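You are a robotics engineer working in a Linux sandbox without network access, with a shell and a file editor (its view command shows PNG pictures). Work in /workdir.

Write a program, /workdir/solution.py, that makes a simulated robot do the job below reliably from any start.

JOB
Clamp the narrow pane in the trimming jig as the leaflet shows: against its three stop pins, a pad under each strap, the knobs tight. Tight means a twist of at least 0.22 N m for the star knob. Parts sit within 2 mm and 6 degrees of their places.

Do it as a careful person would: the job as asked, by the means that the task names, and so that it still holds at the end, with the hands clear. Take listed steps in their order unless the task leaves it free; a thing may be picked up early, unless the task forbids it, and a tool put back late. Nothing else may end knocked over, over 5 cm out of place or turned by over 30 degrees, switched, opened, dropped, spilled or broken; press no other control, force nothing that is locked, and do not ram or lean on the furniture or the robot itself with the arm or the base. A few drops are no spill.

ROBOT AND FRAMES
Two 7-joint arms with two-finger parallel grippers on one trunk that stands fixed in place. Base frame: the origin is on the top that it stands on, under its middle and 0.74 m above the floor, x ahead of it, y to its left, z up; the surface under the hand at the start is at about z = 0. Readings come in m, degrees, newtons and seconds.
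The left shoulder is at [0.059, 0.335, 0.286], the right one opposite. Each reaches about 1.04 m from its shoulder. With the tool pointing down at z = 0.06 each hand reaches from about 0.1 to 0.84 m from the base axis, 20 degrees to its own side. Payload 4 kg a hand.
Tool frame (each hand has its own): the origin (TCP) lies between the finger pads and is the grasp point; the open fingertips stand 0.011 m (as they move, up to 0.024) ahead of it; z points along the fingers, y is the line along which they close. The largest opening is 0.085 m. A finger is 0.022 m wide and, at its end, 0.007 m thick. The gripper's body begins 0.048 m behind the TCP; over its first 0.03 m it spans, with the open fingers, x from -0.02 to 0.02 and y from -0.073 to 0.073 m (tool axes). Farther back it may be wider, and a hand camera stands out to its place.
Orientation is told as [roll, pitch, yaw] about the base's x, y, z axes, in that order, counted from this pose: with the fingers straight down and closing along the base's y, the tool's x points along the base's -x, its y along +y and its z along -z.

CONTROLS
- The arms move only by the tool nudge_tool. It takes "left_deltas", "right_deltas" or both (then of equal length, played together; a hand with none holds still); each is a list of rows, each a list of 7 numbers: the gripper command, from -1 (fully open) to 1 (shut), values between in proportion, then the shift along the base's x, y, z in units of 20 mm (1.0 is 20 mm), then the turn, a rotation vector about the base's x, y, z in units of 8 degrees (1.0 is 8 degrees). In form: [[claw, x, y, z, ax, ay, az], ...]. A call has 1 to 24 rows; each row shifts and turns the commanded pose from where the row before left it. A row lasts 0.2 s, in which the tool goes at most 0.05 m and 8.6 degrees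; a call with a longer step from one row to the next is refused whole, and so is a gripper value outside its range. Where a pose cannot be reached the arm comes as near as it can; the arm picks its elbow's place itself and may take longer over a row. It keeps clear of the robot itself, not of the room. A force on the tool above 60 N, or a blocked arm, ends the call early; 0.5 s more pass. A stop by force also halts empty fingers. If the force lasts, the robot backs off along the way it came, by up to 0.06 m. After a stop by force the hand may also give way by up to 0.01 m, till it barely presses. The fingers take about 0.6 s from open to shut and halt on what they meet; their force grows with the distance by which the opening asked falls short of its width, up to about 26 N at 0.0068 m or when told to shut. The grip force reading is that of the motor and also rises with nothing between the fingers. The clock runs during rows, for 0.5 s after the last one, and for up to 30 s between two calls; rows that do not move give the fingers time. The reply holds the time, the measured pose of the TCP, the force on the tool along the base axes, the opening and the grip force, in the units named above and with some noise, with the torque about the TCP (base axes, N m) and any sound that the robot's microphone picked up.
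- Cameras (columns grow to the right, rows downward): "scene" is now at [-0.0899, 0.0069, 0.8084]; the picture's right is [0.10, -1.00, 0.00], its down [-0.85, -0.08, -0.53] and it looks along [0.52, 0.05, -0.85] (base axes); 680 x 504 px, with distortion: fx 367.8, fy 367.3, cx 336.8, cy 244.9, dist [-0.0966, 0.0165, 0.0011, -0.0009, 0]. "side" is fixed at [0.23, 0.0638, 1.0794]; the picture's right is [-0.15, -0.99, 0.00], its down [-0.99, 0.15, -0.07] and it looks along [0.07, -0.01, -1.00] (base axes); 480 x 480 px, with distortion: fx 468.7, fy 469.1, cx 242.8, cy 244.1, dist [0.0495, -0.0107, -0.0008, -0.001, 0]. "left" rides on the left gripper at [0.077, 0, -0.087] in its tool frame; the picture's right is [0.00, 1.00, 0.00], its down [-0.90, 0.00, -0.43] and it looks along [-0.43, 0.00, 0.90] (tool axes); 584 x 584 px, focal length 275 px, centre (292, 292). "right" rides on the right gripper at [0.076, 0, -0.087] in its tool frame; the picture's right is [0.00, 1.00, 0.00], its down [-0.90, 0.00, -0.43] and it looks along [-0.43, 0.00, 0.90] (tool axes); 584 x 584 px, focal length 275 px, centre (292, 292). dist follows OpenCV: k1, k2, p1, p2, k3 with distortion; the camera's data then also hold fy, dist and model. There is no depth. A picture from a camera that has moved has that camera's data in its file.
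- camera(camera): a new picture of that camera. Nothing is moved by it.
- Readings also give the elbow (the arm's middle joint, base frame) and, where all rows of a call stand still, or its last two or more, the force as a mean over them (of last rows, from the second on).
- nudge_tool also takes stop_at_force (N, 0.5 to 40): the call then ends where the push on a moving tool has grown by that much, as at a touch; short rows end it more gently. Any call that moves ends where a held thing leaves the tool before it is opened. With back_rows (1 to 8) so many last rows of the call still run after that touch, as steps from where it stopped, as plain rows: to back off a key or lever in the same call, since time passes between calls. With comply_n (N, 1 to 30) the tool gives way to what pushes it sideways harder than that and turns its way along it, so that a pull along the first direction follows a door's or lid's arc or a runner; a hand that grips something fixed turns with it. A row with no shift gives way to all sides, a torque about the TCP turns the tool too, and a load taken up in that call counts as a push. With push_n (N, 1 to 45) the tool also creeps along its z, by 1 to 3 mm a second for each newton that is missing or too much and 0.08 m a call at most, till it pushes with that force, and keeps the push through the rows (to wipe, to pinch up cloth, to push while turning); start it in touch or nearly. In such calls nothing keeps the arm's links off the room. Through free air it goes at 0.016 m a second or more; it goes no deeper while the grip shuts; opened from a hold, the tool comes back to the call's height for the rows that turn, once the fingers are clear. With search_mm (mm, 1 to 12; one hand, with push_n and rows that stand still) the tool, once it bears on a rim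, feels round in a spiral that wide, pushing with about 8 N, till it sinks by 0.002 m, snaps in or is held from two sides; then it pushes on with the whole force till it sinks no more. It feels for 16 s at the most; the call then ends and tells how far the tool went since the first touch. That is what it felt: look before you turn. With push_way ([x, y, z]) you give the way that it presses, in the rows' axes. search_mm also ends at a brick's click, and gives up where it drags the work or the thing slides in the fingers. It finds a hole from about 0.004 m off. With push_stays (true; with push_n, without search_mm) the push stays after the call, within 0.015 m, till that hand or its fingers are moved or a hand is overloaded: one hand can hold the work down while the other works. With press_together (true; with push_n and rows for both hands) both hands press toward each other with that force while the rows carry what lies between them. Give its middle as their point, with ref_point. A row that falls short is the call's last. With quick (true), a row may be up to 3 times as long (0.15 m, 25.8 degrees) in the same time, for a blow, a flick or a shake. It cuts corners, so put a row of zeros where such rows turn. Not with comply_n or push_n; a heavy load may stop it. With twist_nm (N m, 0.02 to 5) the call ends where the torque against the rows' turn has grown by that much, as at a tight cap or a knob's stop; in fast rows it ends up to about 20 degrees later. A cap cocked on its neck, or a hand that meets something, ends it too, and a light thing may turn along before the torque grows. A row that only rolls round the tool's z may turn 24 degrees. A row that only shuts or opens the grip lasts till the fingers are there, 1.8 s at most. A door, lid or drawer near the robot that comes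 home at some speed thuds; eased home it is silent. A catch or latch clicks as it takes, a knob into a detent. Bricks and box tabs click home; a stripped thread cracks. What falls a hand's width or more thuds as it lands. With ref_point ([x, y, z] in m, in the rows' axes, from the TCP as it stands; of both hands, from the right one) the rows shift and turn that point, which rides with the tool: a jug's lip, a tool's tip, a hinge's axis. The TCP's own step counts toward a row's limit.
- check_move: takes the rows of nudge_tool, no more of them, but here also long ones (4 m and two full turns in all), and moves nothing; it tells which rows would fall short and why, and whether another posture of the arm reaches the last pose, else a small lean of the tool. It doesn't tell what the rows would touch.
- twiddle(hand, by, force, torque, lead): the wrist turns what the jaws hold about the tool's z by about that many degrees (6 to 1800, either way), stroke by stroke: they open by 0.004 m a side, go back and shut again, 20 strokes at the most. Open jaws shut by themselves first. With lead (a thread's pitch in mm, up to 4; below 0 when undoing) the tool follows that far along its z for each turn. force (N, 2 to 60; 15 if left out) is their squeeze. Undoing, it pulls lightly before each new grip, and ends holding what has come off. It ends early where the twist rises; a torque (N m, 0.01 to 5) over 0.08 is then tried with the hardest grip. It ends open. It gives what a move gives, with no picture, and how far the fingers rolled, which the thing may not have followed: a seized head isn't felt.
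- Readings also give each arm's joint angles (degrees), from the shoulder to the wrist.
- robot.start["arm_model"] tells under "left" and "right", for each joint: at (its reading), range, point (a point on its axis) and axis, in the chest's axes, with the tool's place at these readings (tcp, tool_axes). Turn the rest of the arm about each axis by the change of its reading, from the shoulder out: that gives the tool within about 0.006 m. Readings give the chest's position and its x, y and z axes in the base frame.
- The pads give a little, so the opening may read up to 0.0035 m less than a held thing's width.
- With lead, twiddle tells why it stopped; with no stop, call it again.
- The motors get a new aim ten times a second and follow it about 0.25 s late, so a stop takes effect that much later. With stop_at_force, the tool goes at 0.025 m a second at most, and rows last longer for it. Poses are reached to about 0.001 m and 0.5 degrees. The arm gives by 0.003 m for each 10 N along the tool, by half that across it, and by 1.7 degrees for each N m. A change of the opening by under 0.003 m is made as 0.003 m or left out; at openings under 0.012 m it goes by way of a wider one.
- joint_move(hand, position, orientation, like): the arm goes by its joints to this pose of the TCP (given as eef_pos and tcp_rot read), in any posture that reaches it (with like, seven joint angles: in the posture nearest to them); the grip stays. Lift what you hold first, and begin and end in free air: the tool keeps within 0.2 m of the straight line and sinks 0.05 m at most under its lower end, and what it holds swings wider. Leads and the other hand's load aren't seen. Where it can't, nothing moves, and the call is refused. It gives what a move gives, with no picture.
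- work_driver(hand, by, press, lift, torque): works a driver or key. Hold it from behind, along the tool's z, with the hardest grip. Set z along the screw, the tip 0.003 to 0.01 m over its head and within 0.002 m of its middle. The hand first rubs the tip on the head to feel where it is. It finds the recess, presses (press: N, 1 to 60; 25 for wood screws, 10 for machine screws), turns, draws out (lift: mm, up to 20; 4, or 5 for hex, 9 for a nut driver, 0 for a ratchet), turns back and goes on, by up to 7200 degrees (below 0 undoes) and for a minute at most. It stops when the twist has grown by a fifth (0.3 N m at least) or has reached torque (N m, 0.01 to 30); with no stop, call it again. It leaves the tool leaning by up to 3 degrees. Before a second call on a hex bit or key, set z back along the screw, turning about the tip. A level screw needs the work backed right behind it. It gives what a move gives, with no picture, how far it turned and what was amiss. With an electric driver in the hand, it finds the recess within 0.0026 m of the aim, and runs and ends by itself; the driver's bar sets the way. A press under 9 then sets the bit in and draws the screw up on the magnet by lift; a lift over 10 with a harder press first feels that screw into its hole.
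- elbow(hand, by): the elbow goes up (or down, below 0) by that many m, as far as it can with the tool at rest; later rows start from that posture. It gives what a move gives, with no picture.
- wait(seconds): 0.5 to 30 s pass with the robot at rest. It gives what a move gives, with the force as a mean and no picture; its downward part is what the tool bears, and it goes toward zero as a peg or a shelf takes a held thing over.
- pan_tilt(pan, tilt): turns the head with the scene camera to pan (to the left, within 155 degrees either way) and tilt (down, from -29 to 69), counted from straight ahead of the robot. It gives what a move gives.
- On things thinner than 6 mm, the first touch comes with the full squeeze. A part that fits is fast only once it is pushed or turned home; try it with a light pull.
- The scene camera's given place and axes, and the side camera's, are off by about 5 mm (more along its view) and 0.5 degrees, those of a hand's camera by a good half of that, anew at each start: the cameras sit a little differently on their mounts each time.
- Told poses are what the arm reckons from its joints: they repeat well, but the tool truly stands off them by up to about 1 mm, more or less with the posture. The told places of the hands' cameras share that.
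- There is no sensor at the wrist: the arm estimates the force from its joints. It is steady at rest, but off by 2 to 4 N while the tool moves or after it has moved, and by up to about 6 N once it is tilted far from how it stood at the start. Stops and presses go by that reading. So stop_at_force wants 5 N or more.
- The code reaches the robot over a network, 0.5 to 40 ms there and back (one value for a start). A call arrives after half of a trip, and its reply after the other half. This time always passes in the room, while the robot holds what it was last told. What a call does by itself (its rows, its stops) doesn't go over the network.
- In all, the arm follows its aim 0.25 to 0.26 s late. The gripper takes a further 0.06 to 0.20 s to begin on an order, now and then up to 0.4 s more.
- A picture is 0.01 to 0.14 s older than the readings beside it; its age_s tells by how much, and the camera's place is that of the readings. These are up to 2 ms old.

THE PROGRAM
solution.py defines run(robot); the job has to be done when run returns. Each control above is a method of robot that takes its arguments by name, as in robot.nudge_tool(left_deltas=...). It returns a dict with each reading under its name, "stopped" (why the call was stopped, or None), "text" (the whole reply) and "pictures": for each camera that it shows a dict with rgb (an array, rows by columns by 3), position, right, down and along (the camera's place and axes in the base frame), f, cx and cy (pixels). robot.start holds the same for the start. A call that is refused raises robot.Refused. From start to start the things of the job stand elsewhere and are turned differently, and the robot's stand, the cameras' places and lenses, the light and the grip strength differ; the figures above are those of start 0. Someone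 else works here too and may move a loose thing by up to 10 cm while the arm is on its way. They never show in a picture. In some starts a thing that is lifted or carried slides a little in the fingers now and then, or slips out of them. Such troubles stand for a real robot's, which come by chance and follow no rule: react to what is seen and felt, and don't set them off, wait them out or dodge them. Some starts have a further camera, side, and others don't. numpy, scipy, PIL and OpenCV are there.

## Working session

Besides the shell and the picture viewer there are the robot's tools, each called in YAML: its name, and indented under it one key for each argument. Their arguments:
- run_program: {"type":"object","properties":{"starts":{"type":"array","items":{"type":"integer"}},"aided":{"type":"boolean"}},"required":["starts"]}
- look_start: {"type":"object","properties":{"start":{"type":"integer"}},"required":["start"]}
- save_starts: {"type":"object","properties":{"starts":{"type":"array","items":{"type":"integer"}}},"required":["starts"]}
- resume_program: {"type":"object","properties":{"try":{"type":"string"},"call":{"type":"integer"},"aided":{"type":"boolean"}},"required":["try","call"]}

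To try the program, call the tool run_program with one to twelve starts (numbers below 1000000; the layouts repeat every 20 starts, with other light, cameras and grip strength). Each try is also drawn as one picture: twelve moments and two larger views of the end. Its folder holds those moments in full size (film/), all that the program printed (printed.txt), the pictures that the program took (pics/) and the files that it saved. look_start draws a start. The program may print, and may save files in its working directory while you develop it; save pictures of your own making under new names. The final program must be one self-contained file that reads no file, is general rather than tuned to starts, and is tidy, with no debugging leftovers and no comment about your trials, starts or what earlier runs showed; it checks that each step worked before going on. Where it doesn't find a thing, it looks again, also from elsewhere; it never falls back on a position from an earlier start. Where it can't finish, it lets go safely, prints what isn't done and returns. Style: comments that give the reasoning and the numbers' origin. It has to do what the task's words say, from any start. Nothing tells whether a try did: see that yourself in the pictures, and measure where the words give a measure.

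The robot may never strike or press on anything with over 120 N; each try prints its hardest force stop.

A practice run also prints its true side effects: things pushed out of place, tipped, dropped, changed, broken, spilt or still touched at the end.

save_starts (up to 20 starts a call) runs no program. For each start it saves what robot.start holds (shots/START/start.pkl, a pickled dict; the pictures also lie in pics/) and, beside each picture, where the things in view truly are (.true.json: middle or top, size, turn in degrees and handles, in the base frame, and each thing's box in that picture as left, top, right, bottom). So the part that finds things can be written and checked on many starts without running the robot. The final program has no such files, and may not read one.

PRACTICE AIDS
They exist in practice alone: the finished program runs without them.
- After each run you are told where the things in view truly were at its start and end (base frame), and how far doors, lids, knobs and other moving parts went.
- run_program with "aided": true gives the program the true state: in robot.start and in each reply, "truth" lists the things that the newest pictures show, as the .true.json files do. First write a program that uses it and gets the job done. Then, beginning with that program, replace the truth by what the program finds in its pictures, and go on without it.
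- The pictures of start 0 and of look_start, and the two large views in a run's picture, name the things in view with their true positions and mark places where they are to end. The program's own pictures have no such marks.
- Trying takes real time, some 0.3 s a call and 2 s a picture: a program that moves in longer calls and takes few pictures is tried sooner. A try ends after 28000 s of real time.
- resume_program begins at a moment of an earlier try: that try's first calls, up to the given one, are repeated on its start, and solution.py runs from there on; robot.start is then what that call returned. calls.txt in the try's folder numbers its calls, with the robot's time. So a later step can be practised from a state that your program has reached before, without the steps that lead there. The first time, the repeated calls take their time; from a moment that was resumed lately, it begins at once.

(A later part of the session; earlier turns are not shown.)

View /workdir/pics/sc0.png

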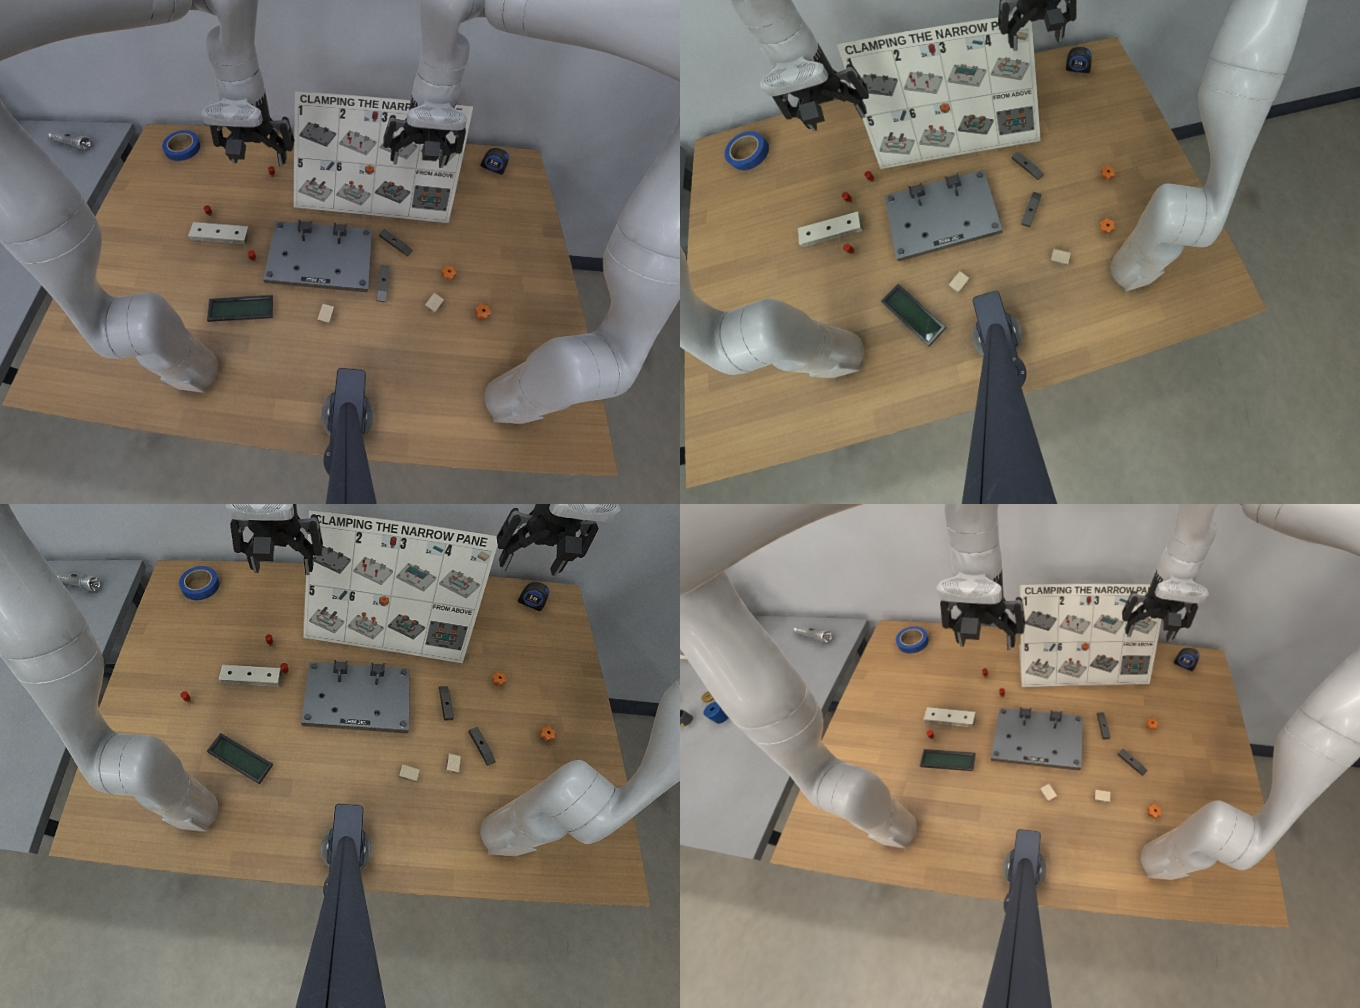

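View /workdir/pics/sc1.png

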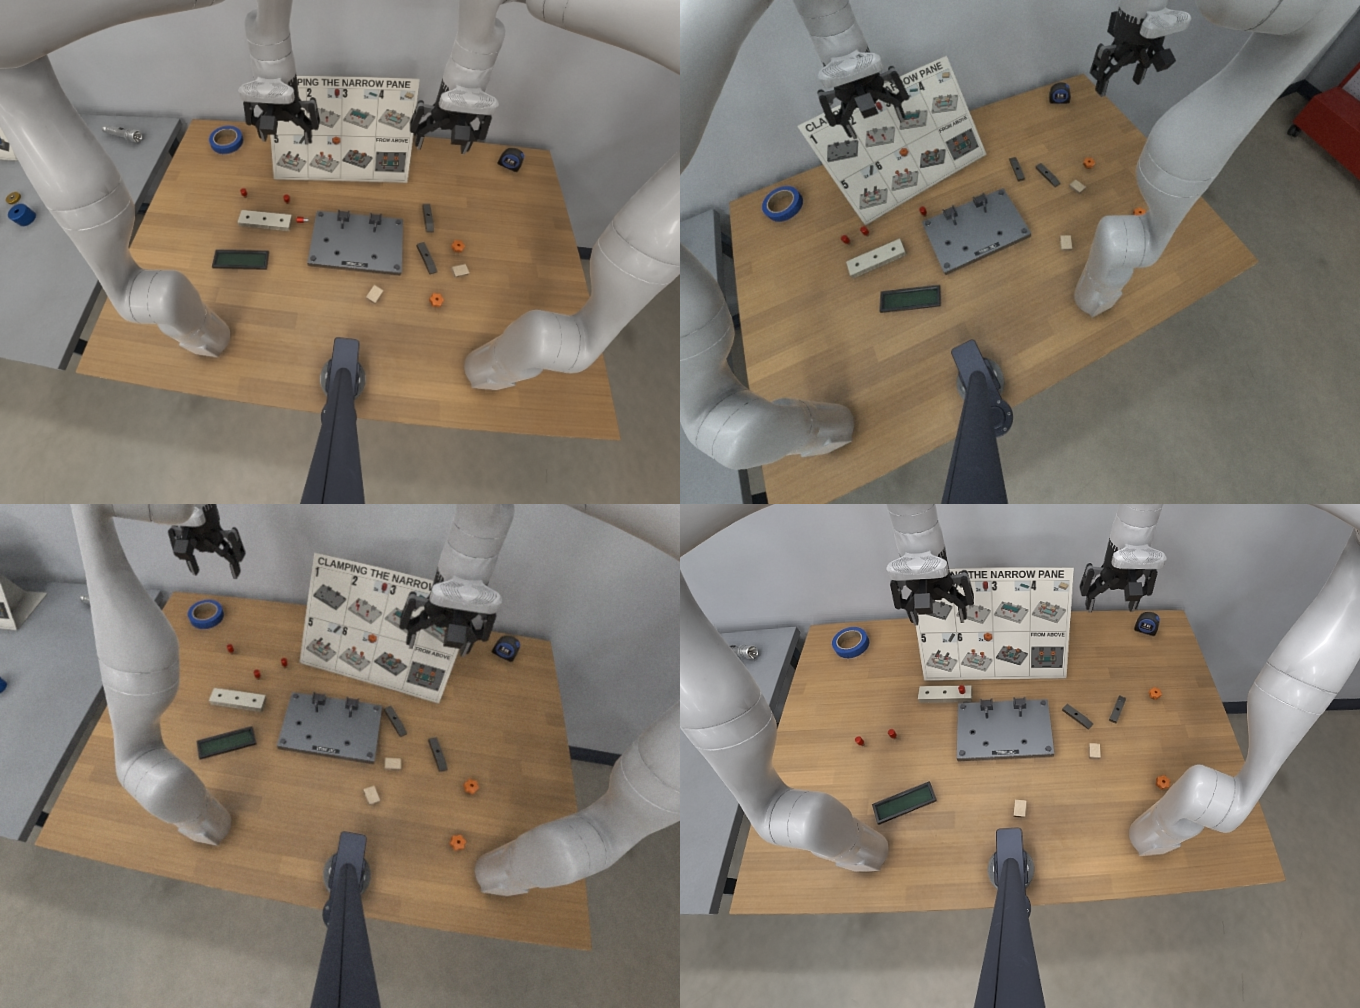

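View /workdir/pics/sc2.png

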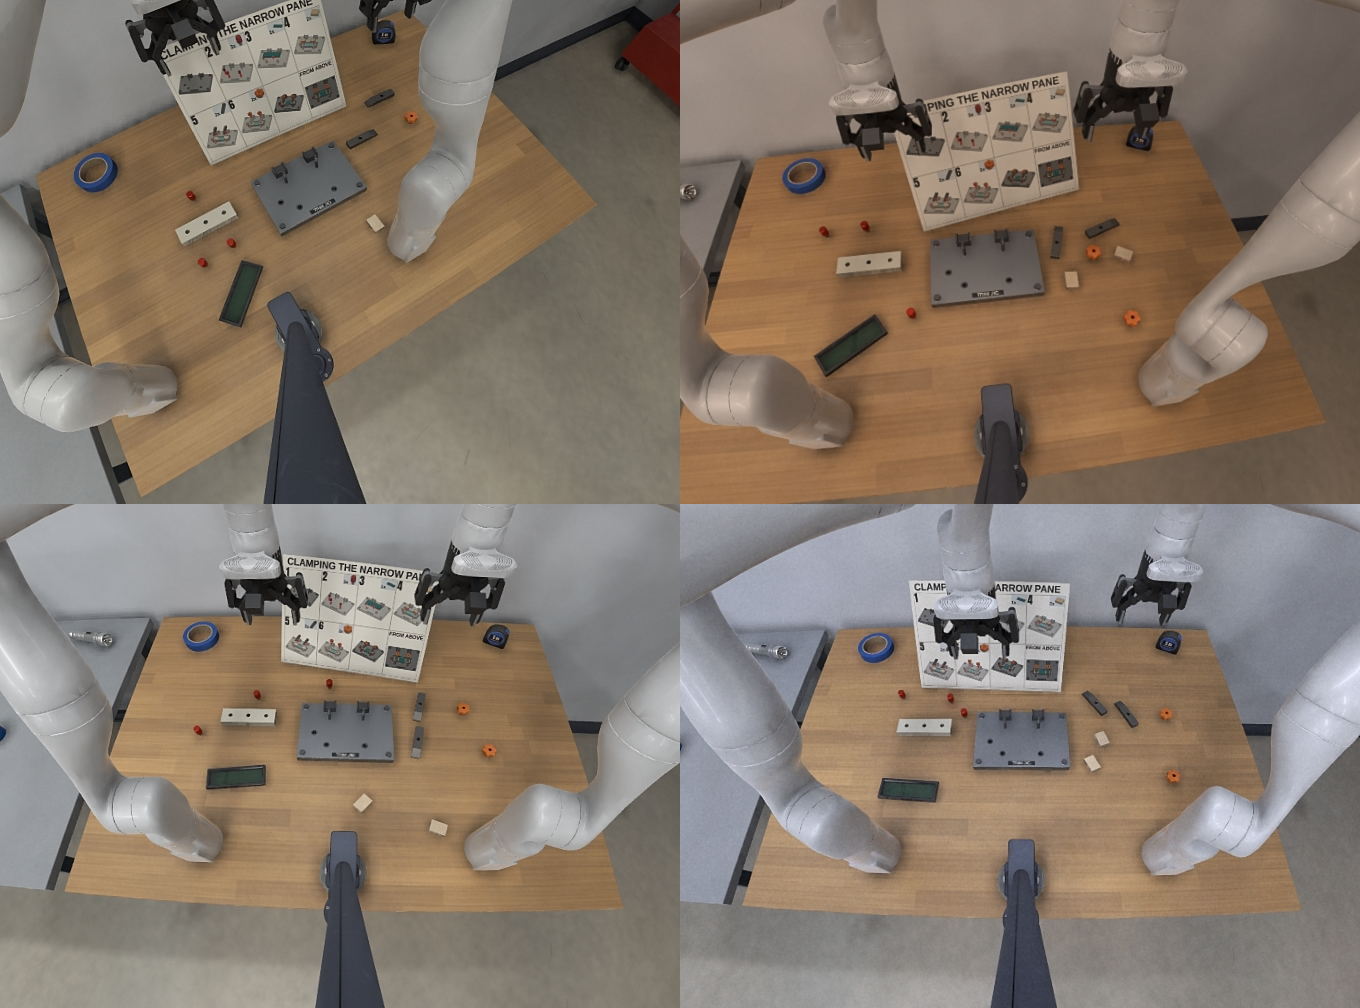

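View /workdir/pics/sc3.png

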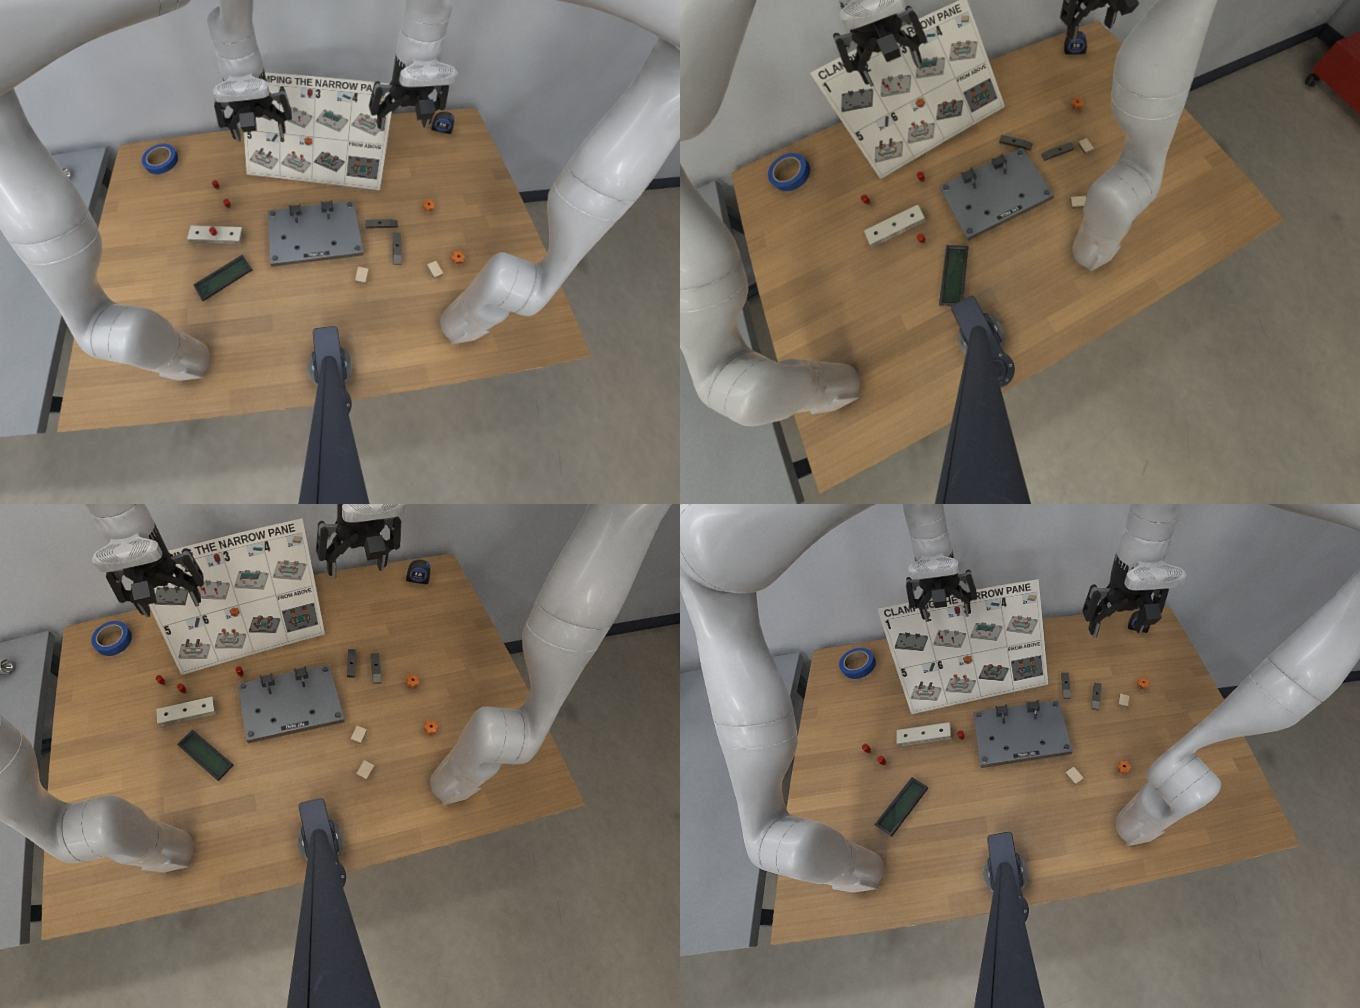

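View /workdir/pics/sc4.png

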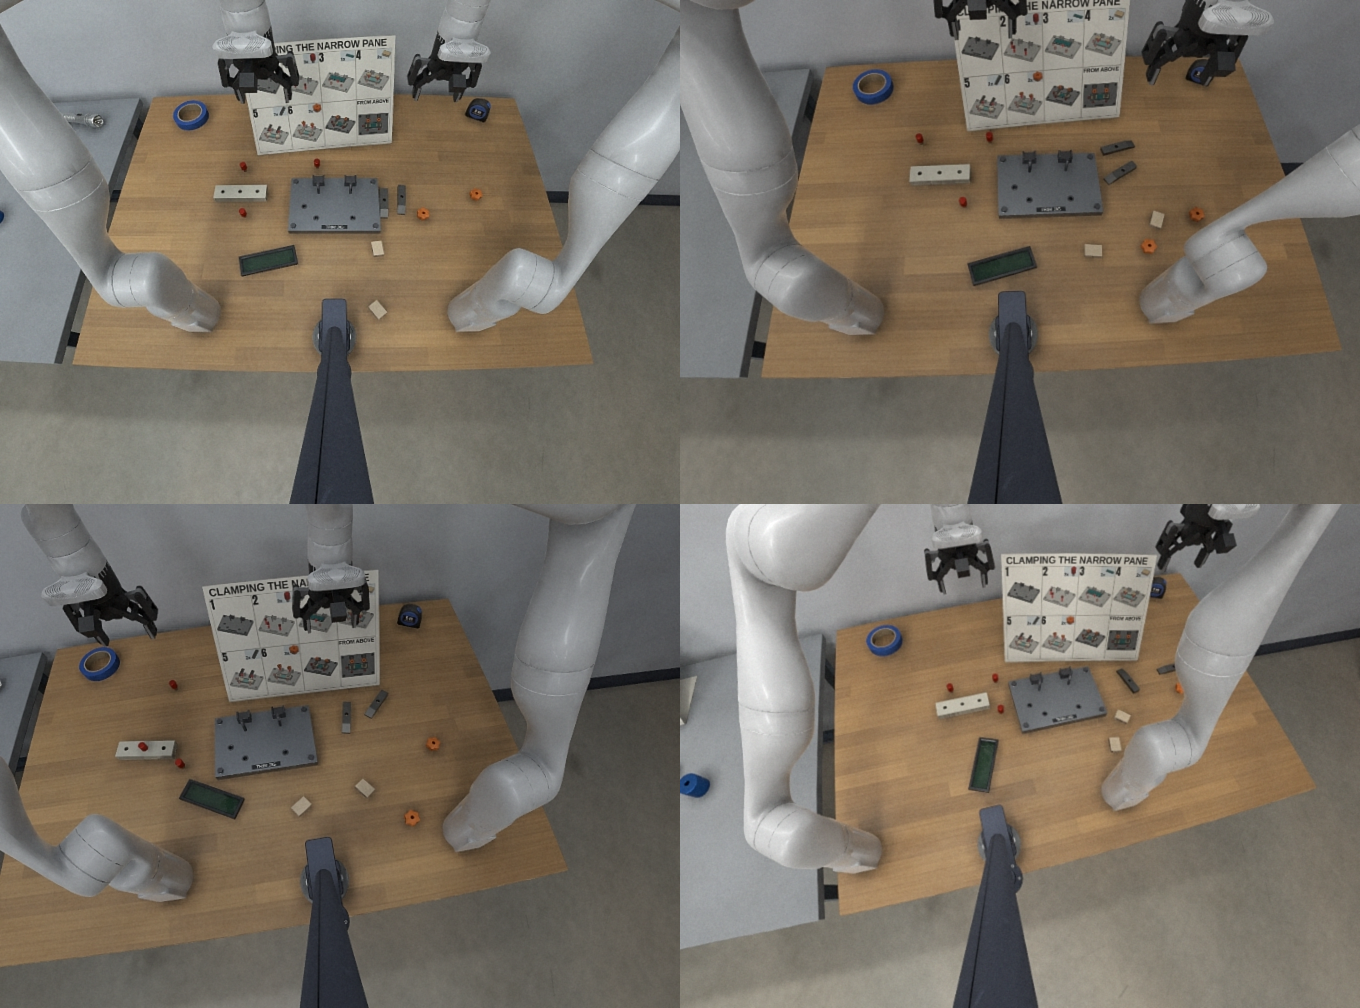

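```bash
cd /workdir; mkdir -p dev; cat > dev/base.py <<'E'
import numpy as np, cv2, pickle
from scipy.spatial.transform import Rotation as Rot
R0=np.diag([-1.,1,-1])
def Rof(rpy): return Rot.from_euler('xyz',rpy,degrees=True).as_matrix()@R0
class Bot:
    def __init__(s,robot):
        s.r=robot; s.last=robot.start; s.g={'left':-1.,'right':-1.}
        s.cmd={h:(np.array(s.last[h+'_eef_pos']),Rof(s.last[h+'_tcp_rot'])) for h in s.g}
    def pose(s,h): return np.array(s.last[h+'_eef_pos']),Rof(s.last[h+'_tcp_rot'])
    def go(s,h,p,rpy=None,g=None,step=0.04,tail=0,**kw):
        p0,Ra=s.pose(h); R=Ra if rpy is None else Rof(rpy)
        if g is not None: s.g[h]=g
        d=np.array(p)-p0; rv=np.degrees(Rot.from_matrix(R@Ra.T).as_rotvec())
        n=int(max(1,np.ceil(np.linalg.norm(d)/step),np.ceil(np.linalg.norm(rv)/8)))
        rows=[[s.g[h],*(d/n/0.02),*(rv/n/8)]]*n+[[s.g[h],0,0,0,0,0,0]]*tail
        for i in range(0,len(rows),24):
            s.last=s.r.nudge_tool(**{h+'_deltas':[[float(x) for x in r] for r in rows[i:i+24]]},**kw)
            if s.last['stopped']: print('STOP',s.last['stopped']); break
        return s.last
    def show(s,h,tag=''):
        L=s.last; print(tag,'t',L['t'],L[h+'_eef_pos'],L[h+'_tcp_rot'],'F',L[h+'_wrist_force'],'T',L[h+'_torque'],'op',L[h+'_opening'],L[h+'_grip_force'],L['stopped'])
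    def cam(s,c): 
        r=s.r.camera(camera=c); return r['pictures'][c]
E
cat dev/base.py > solution.py; cat >> solution.py <<'E'
def run(robot):
    b=Bot(robot)
    print(robot.start.get('truth'))
    r=b.go('left',[0.35,0.35,0.3],[0,0,0]); print(r['text']); print(r.keys(), r['pictures'].keys())
    b.go('right',[0.42,-0.02,0.26],[0,-35,0]); b.show('right'); b.cam('right')
    for y in (0.13,0.03,-0.07,-0.17):
        b.go('right',[0.53,y,0.25],[0,-35,0]); b.show('right'); b.cam('right')
    for y in (-0.17,-0.07,0.03,0.13):
        b.go('right',[0.47,y,0.14],[0,-35,0]); b.show('right'); b.cam('right')
    b.go('right',[0.40,0.1,0.14],[0,20,0]); b.show('right'); b.cam('right')
    b.go('right',[0.35,0.1,0.08],[0,-30,0]); b.show('right'); b.cam('right')
    b.go('right',[0.35,-0.07,0.08],[0,0,0]); b.show('right'); b.cam('right')
    b.go('right',[0.30,-0.07,0.08],[0,0,90]); b.show('right'); b.cam('right')
    b.go('right',[0.30,-0.22,0.06],[0,0,0]); b.show('right'); b.cam('right')
    b.go('left',[0.34,0.265,0.06],[0,-30,0]); b.show('left'); b.cam('left')
    b.go('left',[0.24,0.265,0.08],[0,0,0]); b.show('left'); r=robot.camera(camera='left'); print(r['text'], r.keys())
E
```

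```text
(no output)
```

run_program:
  starts: [0]
  aided: true

```text
start 0: the program ran to its end; ended at 32 s after 33 calls; force stops 0; side effects: none; picture: runs/002_start0/film.png
truly, at the start (base frame, m): stop pin middle [0.623, 0.27, 0.017], turned -155.0 degrees; stop pin middle [0.467, 0.415, 0.017], turned 75.0 degrees; stop pin middle [0.341, 0.265, 0.017], turned 166.0 degrees; narrow framed pane middle [0.208, 0.266, 0.005], turned -80.0 degrees; plywood pad middle [0.214, 0.067, 0.006], turned 170.0 degrees; short clamp strap middle [0.424, -0.09, 0.006], turned -36.0 degrees; plywood pad middle [0.265, -0.182, 0.006], turned 146.0 degrees; short clamp strap middle [0.305, -0.061, 0.006], turned -93.0 degrees; star knob middle [0.25, -0.293, 0.011], turned 73.0 degrees; star knob middle [0.345, -0.218, 0.011], turned -38.0 degrees; leaflet middle [0.602, -0.023, 0.133], turned -91.0 degrees; pin block middle [0.405, 0.37, 0.01], turned -90.0 degrees
truly, at the end (base frame, m): stop pin middle [0.623, 0.27, 0.017], turned -155.0 degrees; stop pin middle [0.467, 0.415, 0.017], turned 75.0 degrees; stop pin middle [0.341, 0.265, 0.017], turned 166.0 degrees; narrow framed pane middle [0.208, 0.266, 0.005], turned -80.0 degrees; plywood pad middle [0.214, 0.067, 0.006], turned 170.0 degrees; short clamp strap middle [0.424, -0.09, 0.006], turned -36.0 degrees; plywood pad middle [0.265, -0.182, 0.006], turned 146.0 degrees; short clamp strap middle [0.305, -0.061, 0.006], turned -93.0 degrees; star knob middle [0.25, -0.293, 0.011], turned 73.0 degrees; star knob middle [0.345, -0.218, 0.011], turned -38.0 degrees; pin block middle [0.405, 0.37, 0.01], turned -90.0 degrees; leaflet middle [0.602, -0.023, 0.133], turned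 -91.0 degrees
0.305, 0.671]
left joints allow a turn about the tool's z of: [70.0, -360.0]
chest position: [-0.0, 0.0, 0.2859]
chest axes: [[1.0, 0.0, 0.0], [0.0, 1.0, 0.0], [0.0, 0.0, 1.0]]
head pan, tilt: [5.6, 58.3]
dict_keys(['stopped', 'text', 't', 'left_eef_pos', 'left_tcp_rot', 'left_wrist_force', 'left_torque', 'left_opening', 'left_grip_force', 'left_joint angles', 'left_elbow', 'right_eef_pos', 'right_tcp_rot', 'right_wrist_force', 'right_torque', 'right_opening', 'right_grip_force', 'right_joint angles', 'right_elbow', "left joints allow a turn about the tool's z of", 'chest position', 'chest axes', 'head pan, tilt', 'truth', 'pictures']) dict_keys([])
 t 4.6 [0.4201, -0.0194, 0.2597] [0.1, -35.2, -0.2] F [0.9, 3.2, 2.1] T [-0.45, 0.3, -0.34] op 0.0851 0.1 None
 t 6.3 [0.5299, 0.1297, 0.2507] [-0.2, -34.7, 0.1] F [0.6, 1.8, 1.5] T [-0.04, 0.16, -0.31] op 0.0851 0.0 None
 t 7.6 [0.5302, 0.0301, 0.2503] [0.1, -35.0, 0.1] F [0.5, 1.2, 1.1] T [-0.19, -0.01, -0.22] op 0.0851 0.0 None
 t 8.8 [0.5299, -0.0701, 0.25] [0.1, -35.1, 0.1] F [1.1, 0.7, 1.3] T [0.03, 0.13, -0.25] op 0.0851 0.1 None
 t 9.9 [0.5295, -0.1704, 0.25] [0.1, -35.0, 0.2] F [1.1, 1.8, 2.2] T [-0.15, 0.21, -0.19] op 0.0851 0.1 None
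 t 11.8 [0.47, -0.1699, 0.139] [0.0, -35.0, -0.4] F [1.1, 1.4, 1.2] T [-0.02, -0.1, -0.01] op 0.0851 0.0 None
 t 13.7 [0.471, -0.0708, 0.1415] [-0.4, -35.0, 0.3] F [-0.4, 0.7, 2.3] T [-0.12, 0.09, -0.11] op 0.0851 0.1 None
 t 14.8 [0.4691, 0.0303, 0.1391] [0.1, -34.9, 0.0] F [1.1, 1.6, 0.7] T [-0.04, -0.13, -0.05] op 0.0851 0.1 None
 t 16.1 [0.4706, 0.1299, 0.1396] [0.1, -35.1, -0.1] F [1.7, 0.8, 0.8] T [0.11, -0.02, 0.02] op 0.0851 0.0 None
 t 18.0 [0.3998, 0.0998, 0.1417] [-0.1, 19.6, 0.1] F [-0.7, 0.7, 0.2] T [-0.19, -0.18, -0.11] op 0.0851 0.0 None
 t 20.7 [0.3505, 0.101, 0.0791] [0.2, -29.6, -0.2] F [0.9, 2.2, 0.6] T [-0.29, 0.07, -0.19] op 0.0851 0.1 None
 t 22.3 [0.3495, -0.0698, 0.0805] [0.0, -0.3, 0.2] F [-0.3, 0.1, -0.2] T [0.21, 0.02, 0.15] op 0.0851 0.0 None
 t 25.2 [0.3004, -0.0704, 0.08] [0.1, 0.1, 89.8] F [0.0, 0.4, 0.6] T [-0.08, -0.11, -0.04] op 0.0851 0.1 None
 t 28.2 [0.3005, -0.221, 0.0597] [0.1, 0.1, 0.0] F [0.0, 2.4, 0.6] T [-0.35, -0.09, 0.03] op 0.0851 0.1 None
 t 30.4 [0.3437, 0.2942, 0.1432] [-0.4, -19.7, 0.3] F [-2.1, 1.4, -0.3] T [-0.28, -0.25, -0.09] op 0.0851 0.0 None
 t 31.9 [0.3114, 0.2845, 0.1239] [0.1, -12.6, 0.1] F [0.9, 1.6, 0.0] T [-0.05, 0.2, -0.02] op 0.0851 0.2 None
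taken dict_keys(['stopped', 'text', 'taken', 'truth', 'pictures'])
```

```bash
cd /workdir; ls runs/ runs/*0/ runs/*0/pics | head -90; cat runs/002_start0/calls.txt | cut -c1-200 | tail -8; head -c 3500 runs/002_start0/printed.txt | tail -c 1500
```

```text
runs/:
002_start0

runs/002_start0/:
calls.txt
film
film.png
pics
printed.txt
solution.py

runs/002_start0/pics:
000_left.json
000_left.png
000_right.json
000_right.png
000_scene.json
000_scene.png
000_side.json
000_side.png
003_right.json
003_right.png
006_right.json
006_right.png
008_right.json
008_right.png
010_right.json
010_right.png
012_right.json
012_right.png
015_right.json
015_right.png
017_right.json
017_right.png
019_right.json
019_right.png
021_right.json
021_right.png
024_right.json
024_right.png
026_right.json
026_right.png
028_right.json
028_right.png
031_right.json
031_right.png
033_right.json
033_right.png
036_left.json
036_left.png
038_left.json
038_left.png
26 25.2 s nudge_tool
27 25.2 s camera
28 28.2 s nudge_tool
29 28.2 s camera
30 30.4 s nudge_tool
31 30.5 s camera
32 31.9 s nudge_tool
33 31.9 s camera
491, -0.099, 0.2796]
right_tcp_rot: [-0.1, 0.0, 0.0]
right_wrist_force: [0.0, 0.0, 0.1]
right_torque: [-0.01, 0.01, -0.01]
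right_opening: 0.0851
right_grip_force: 0.0
right_joint angles: [10.5, 24.0, -30.2, 84.7, 12.3, 74.6, 138.2]
right_elbow: [0.227, -0.305, 0.671]
left joints allow a turn about the tool's z of: [70.0, -360.0]
chest position: [-0.0, 0.0, 0.2859]
chest axes: [[1.0, 0.0, 0.0], [0.0, 1.0, 0.0], [0.0, 0.0, 1.0]]
head pan, tilt: [5.6, 58.3]
dict_keys(['stopped', 'text', 't', 'left_eef_pos', 'left_tcp_rot', 'left_wrist_force', 'left_torque', 'left_opening', 'left_grip_force', 'left_joint angles', 'left_elbow', 'right_eef_pos', 'right_tcp_rot', 'right_wrist_force', 'right_torque', 'right_opening', 'right_grip_force', 'right_joint angles', 'right_elbow', "left joints allow a turn about the tool's z of", 'chest position', 'chest axes', 'head pan, tilt', 'truth', 'pictures']) dict_keys([])
 t 4.6 [0.4201, -0.0194, 0.2597] [0.1, -35.2, -0.2] F [0.9, 3.2, 2.1] T [-0.45, 0.3, -0.34] op 0.0851 0.1 None
 t 6.3 [0.5299, 0.1297, 0.2507] [-0.2, -34.7, 0.1] F [0.6, 1.8, 1.5] T [-0.04, 0.16, -0.31] op 0.0851 0.0 None
 t 7.6 [0.5302, 0.0301, 0.2503] [0.1, -35.0, 0.1] F [0.5, 1.2, 1.1] T [-0.19, -0.01, -0.22] op 0.0851 0.0 None
 t 8.8 [0.5299, -0.0701, 0.25] [0.1, -35.1, 0.1] F [1.1, 0.7, 1.3] T [0.03, 0.13, -0.25] op 0.0851 0.1 None
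 t 9.9 [0.5295, -0.1704, 0.25] [0.1, -35.0, 0.2] F [1.1, 1.8, 2.2] T [-0.15, 0.21, -0.19] op 0.0851 0.1 None
 t 11.8 [0.47, -0.1699, 0.139] [0.0, -
```

```bash
cd /workdir; cat > dev/mont.py <<'E'
import sys, cv2, numpy as np
# usage: mont.py out cols scale [crop=x0,y0,x1,y1] [rot] [gain=g] files...
a=sys.argv[1:]; out=a[0]; cols=int(a[1]); sc=float(a[2]); a=a[3:]; crop=None; rot=False; gain=1
while a[0].startswith(('crop=','rot','gain=')):
    if a[0].startswith('crop='): crop=list(map(int,a[0][5:].split(',')))
    elif a[0].startswith('gain='): gain=float(a[0][5:])
    else: rot=True
    a=a[1:]
ims=[]
for f in a:
    i=cv2.imread(f)
    if crop: i=i[crop[1]:crop[3],crop[0]:crop[2]]
    if rot: i=i[::-1,::-1]
    i=cv2.resize(i,None,fx=sc,fy=sc,interpolation=cv2.INTER_CUBIC if sc>=1 else cv2.INTER_AREA)
    i=np.clip(i*gain,0,255).astype(np.uint8)
    cv2.putText(i,f.split('/')[-1][:-4],(3,12),0,0.4,(0,255,255),1)
    ims.append(i)
H=max(i.shape[0] for i in ims); W=max(i.shape[1] for i in ims)
ims=[cv2.copyMakeBorder(i,0,H-i.shape[0],0,W-i.shape[1],0) for i in ims]
while len(ims)%cols: ims.append(np.zeros_like(ims[0]))
cv2.imwrite(out,np.vstack([np.hstack(ims[k:k+cols]) for k in range(0,len(ims),cols)]))
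E
P=runs/002_start0/pics; python3 dev/mont.py pics/m1.png 2 1.4 crop=0,0,584,400 rot gain=1.4 $P/00{6,8}_right.png $P/01{0,2}_right.png;  python3 dev/mont.py pics/m2.png 2 1.4 crop=0,0,584,400 rot gain=1.4 $P/0{21,19,17,15}_right.png
```

```text
(no output)
```

View /workdir/pics/m1.png

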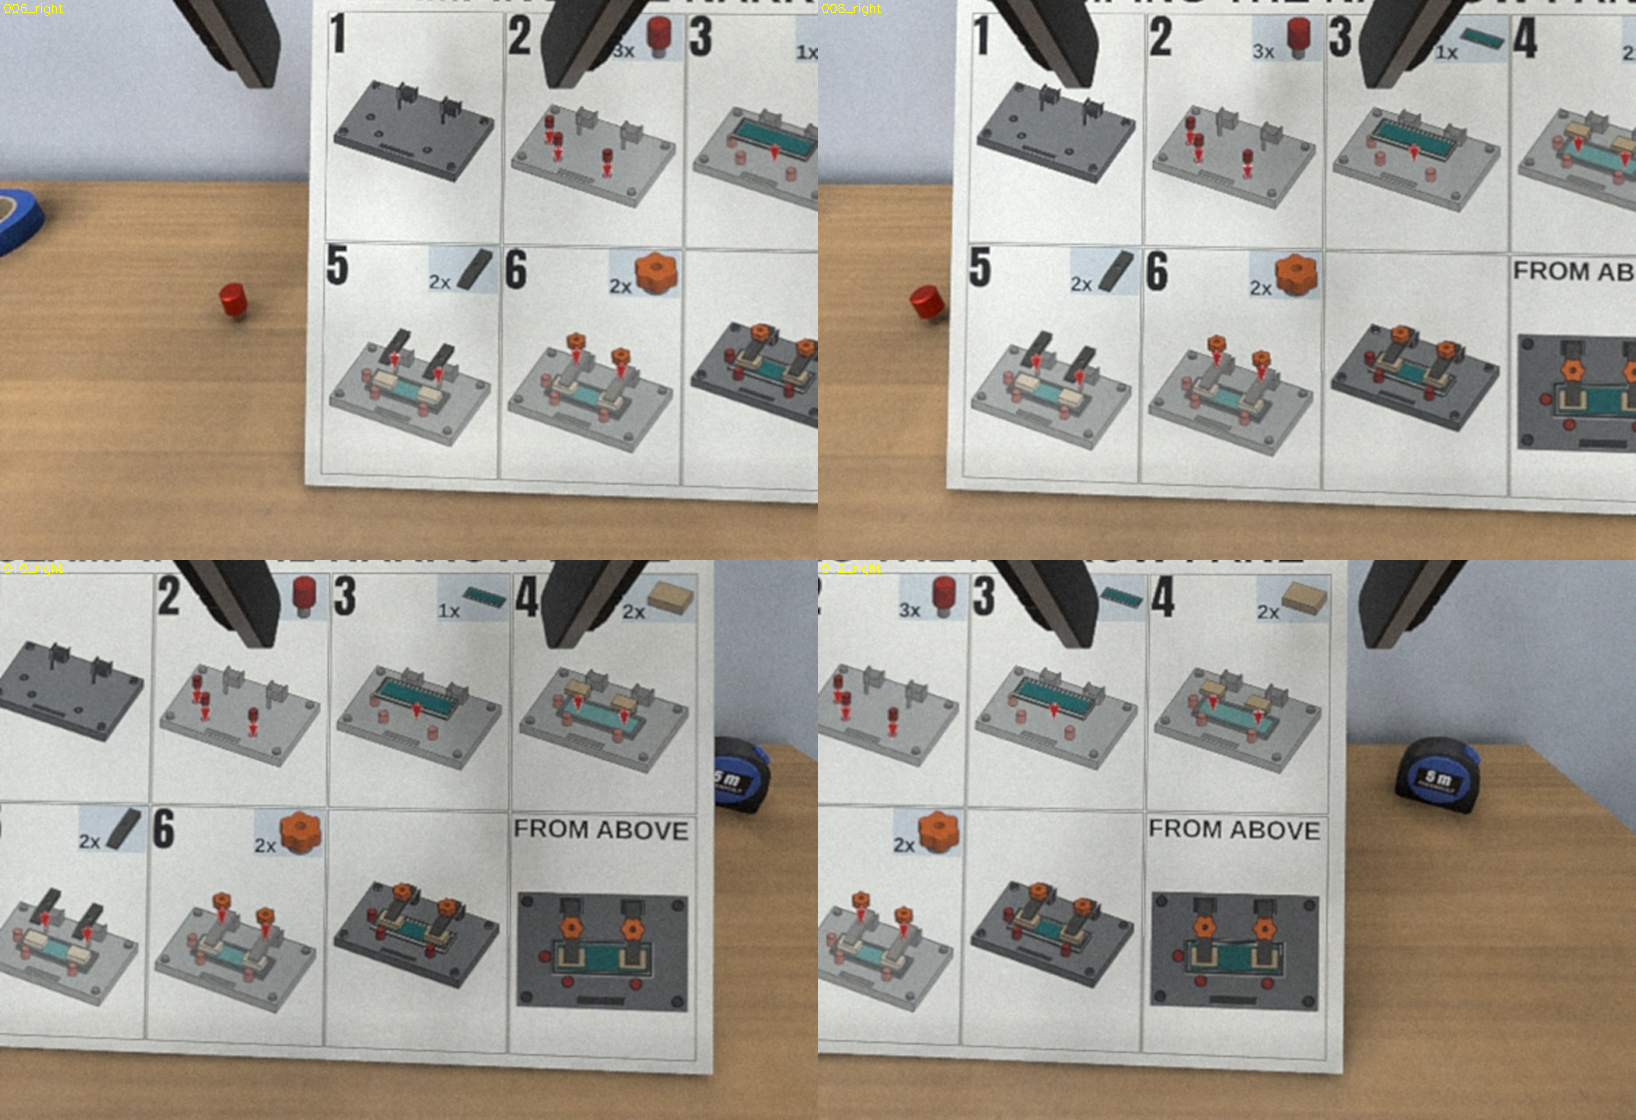

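View /workdir/pics/m2.png

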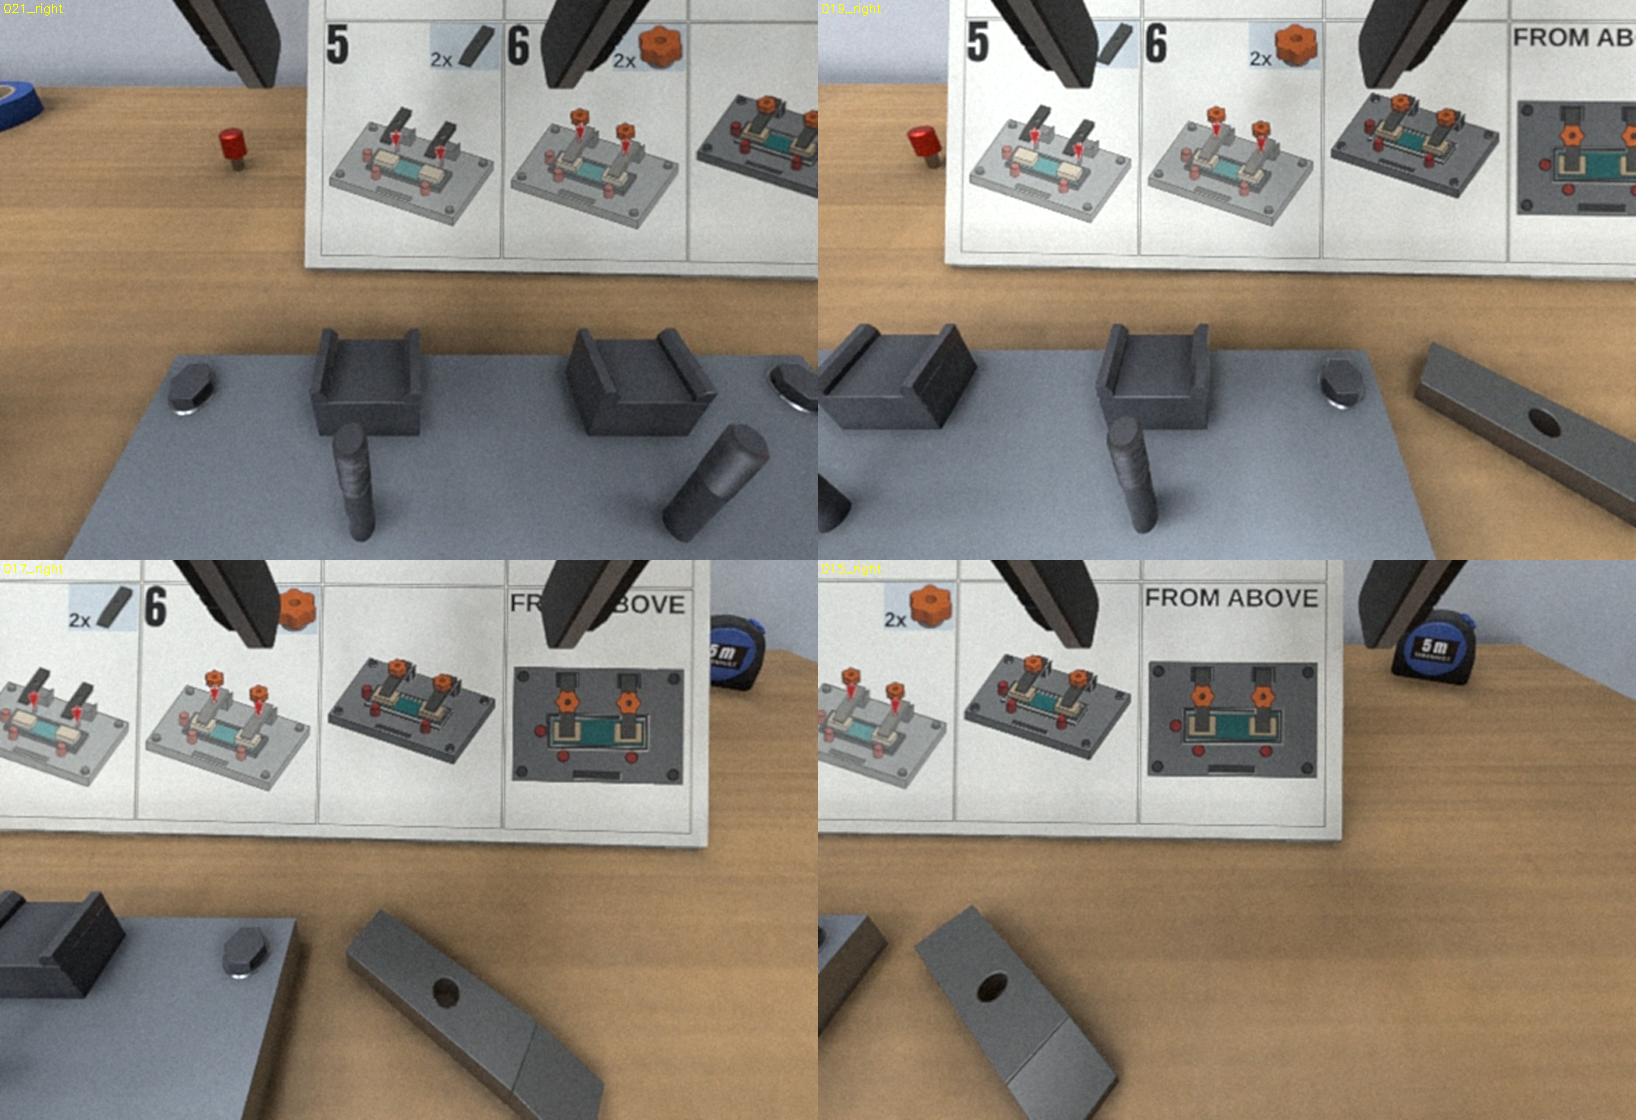

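```bash
cd /workdir; P=runs/002_start0/pics; python3 dev/mont.py pics/m1.png 3 1.0 crop=0,0,584,480 rot gain=1.4 $P/0{24,26,28,31,33}_right.png $P/038_left.png; python3 dev/mont.py pics/m2.png 1 6 crop=215,200,365,330 rot gain=1.5 $P/015_right.png
```

```text
(no output)
```

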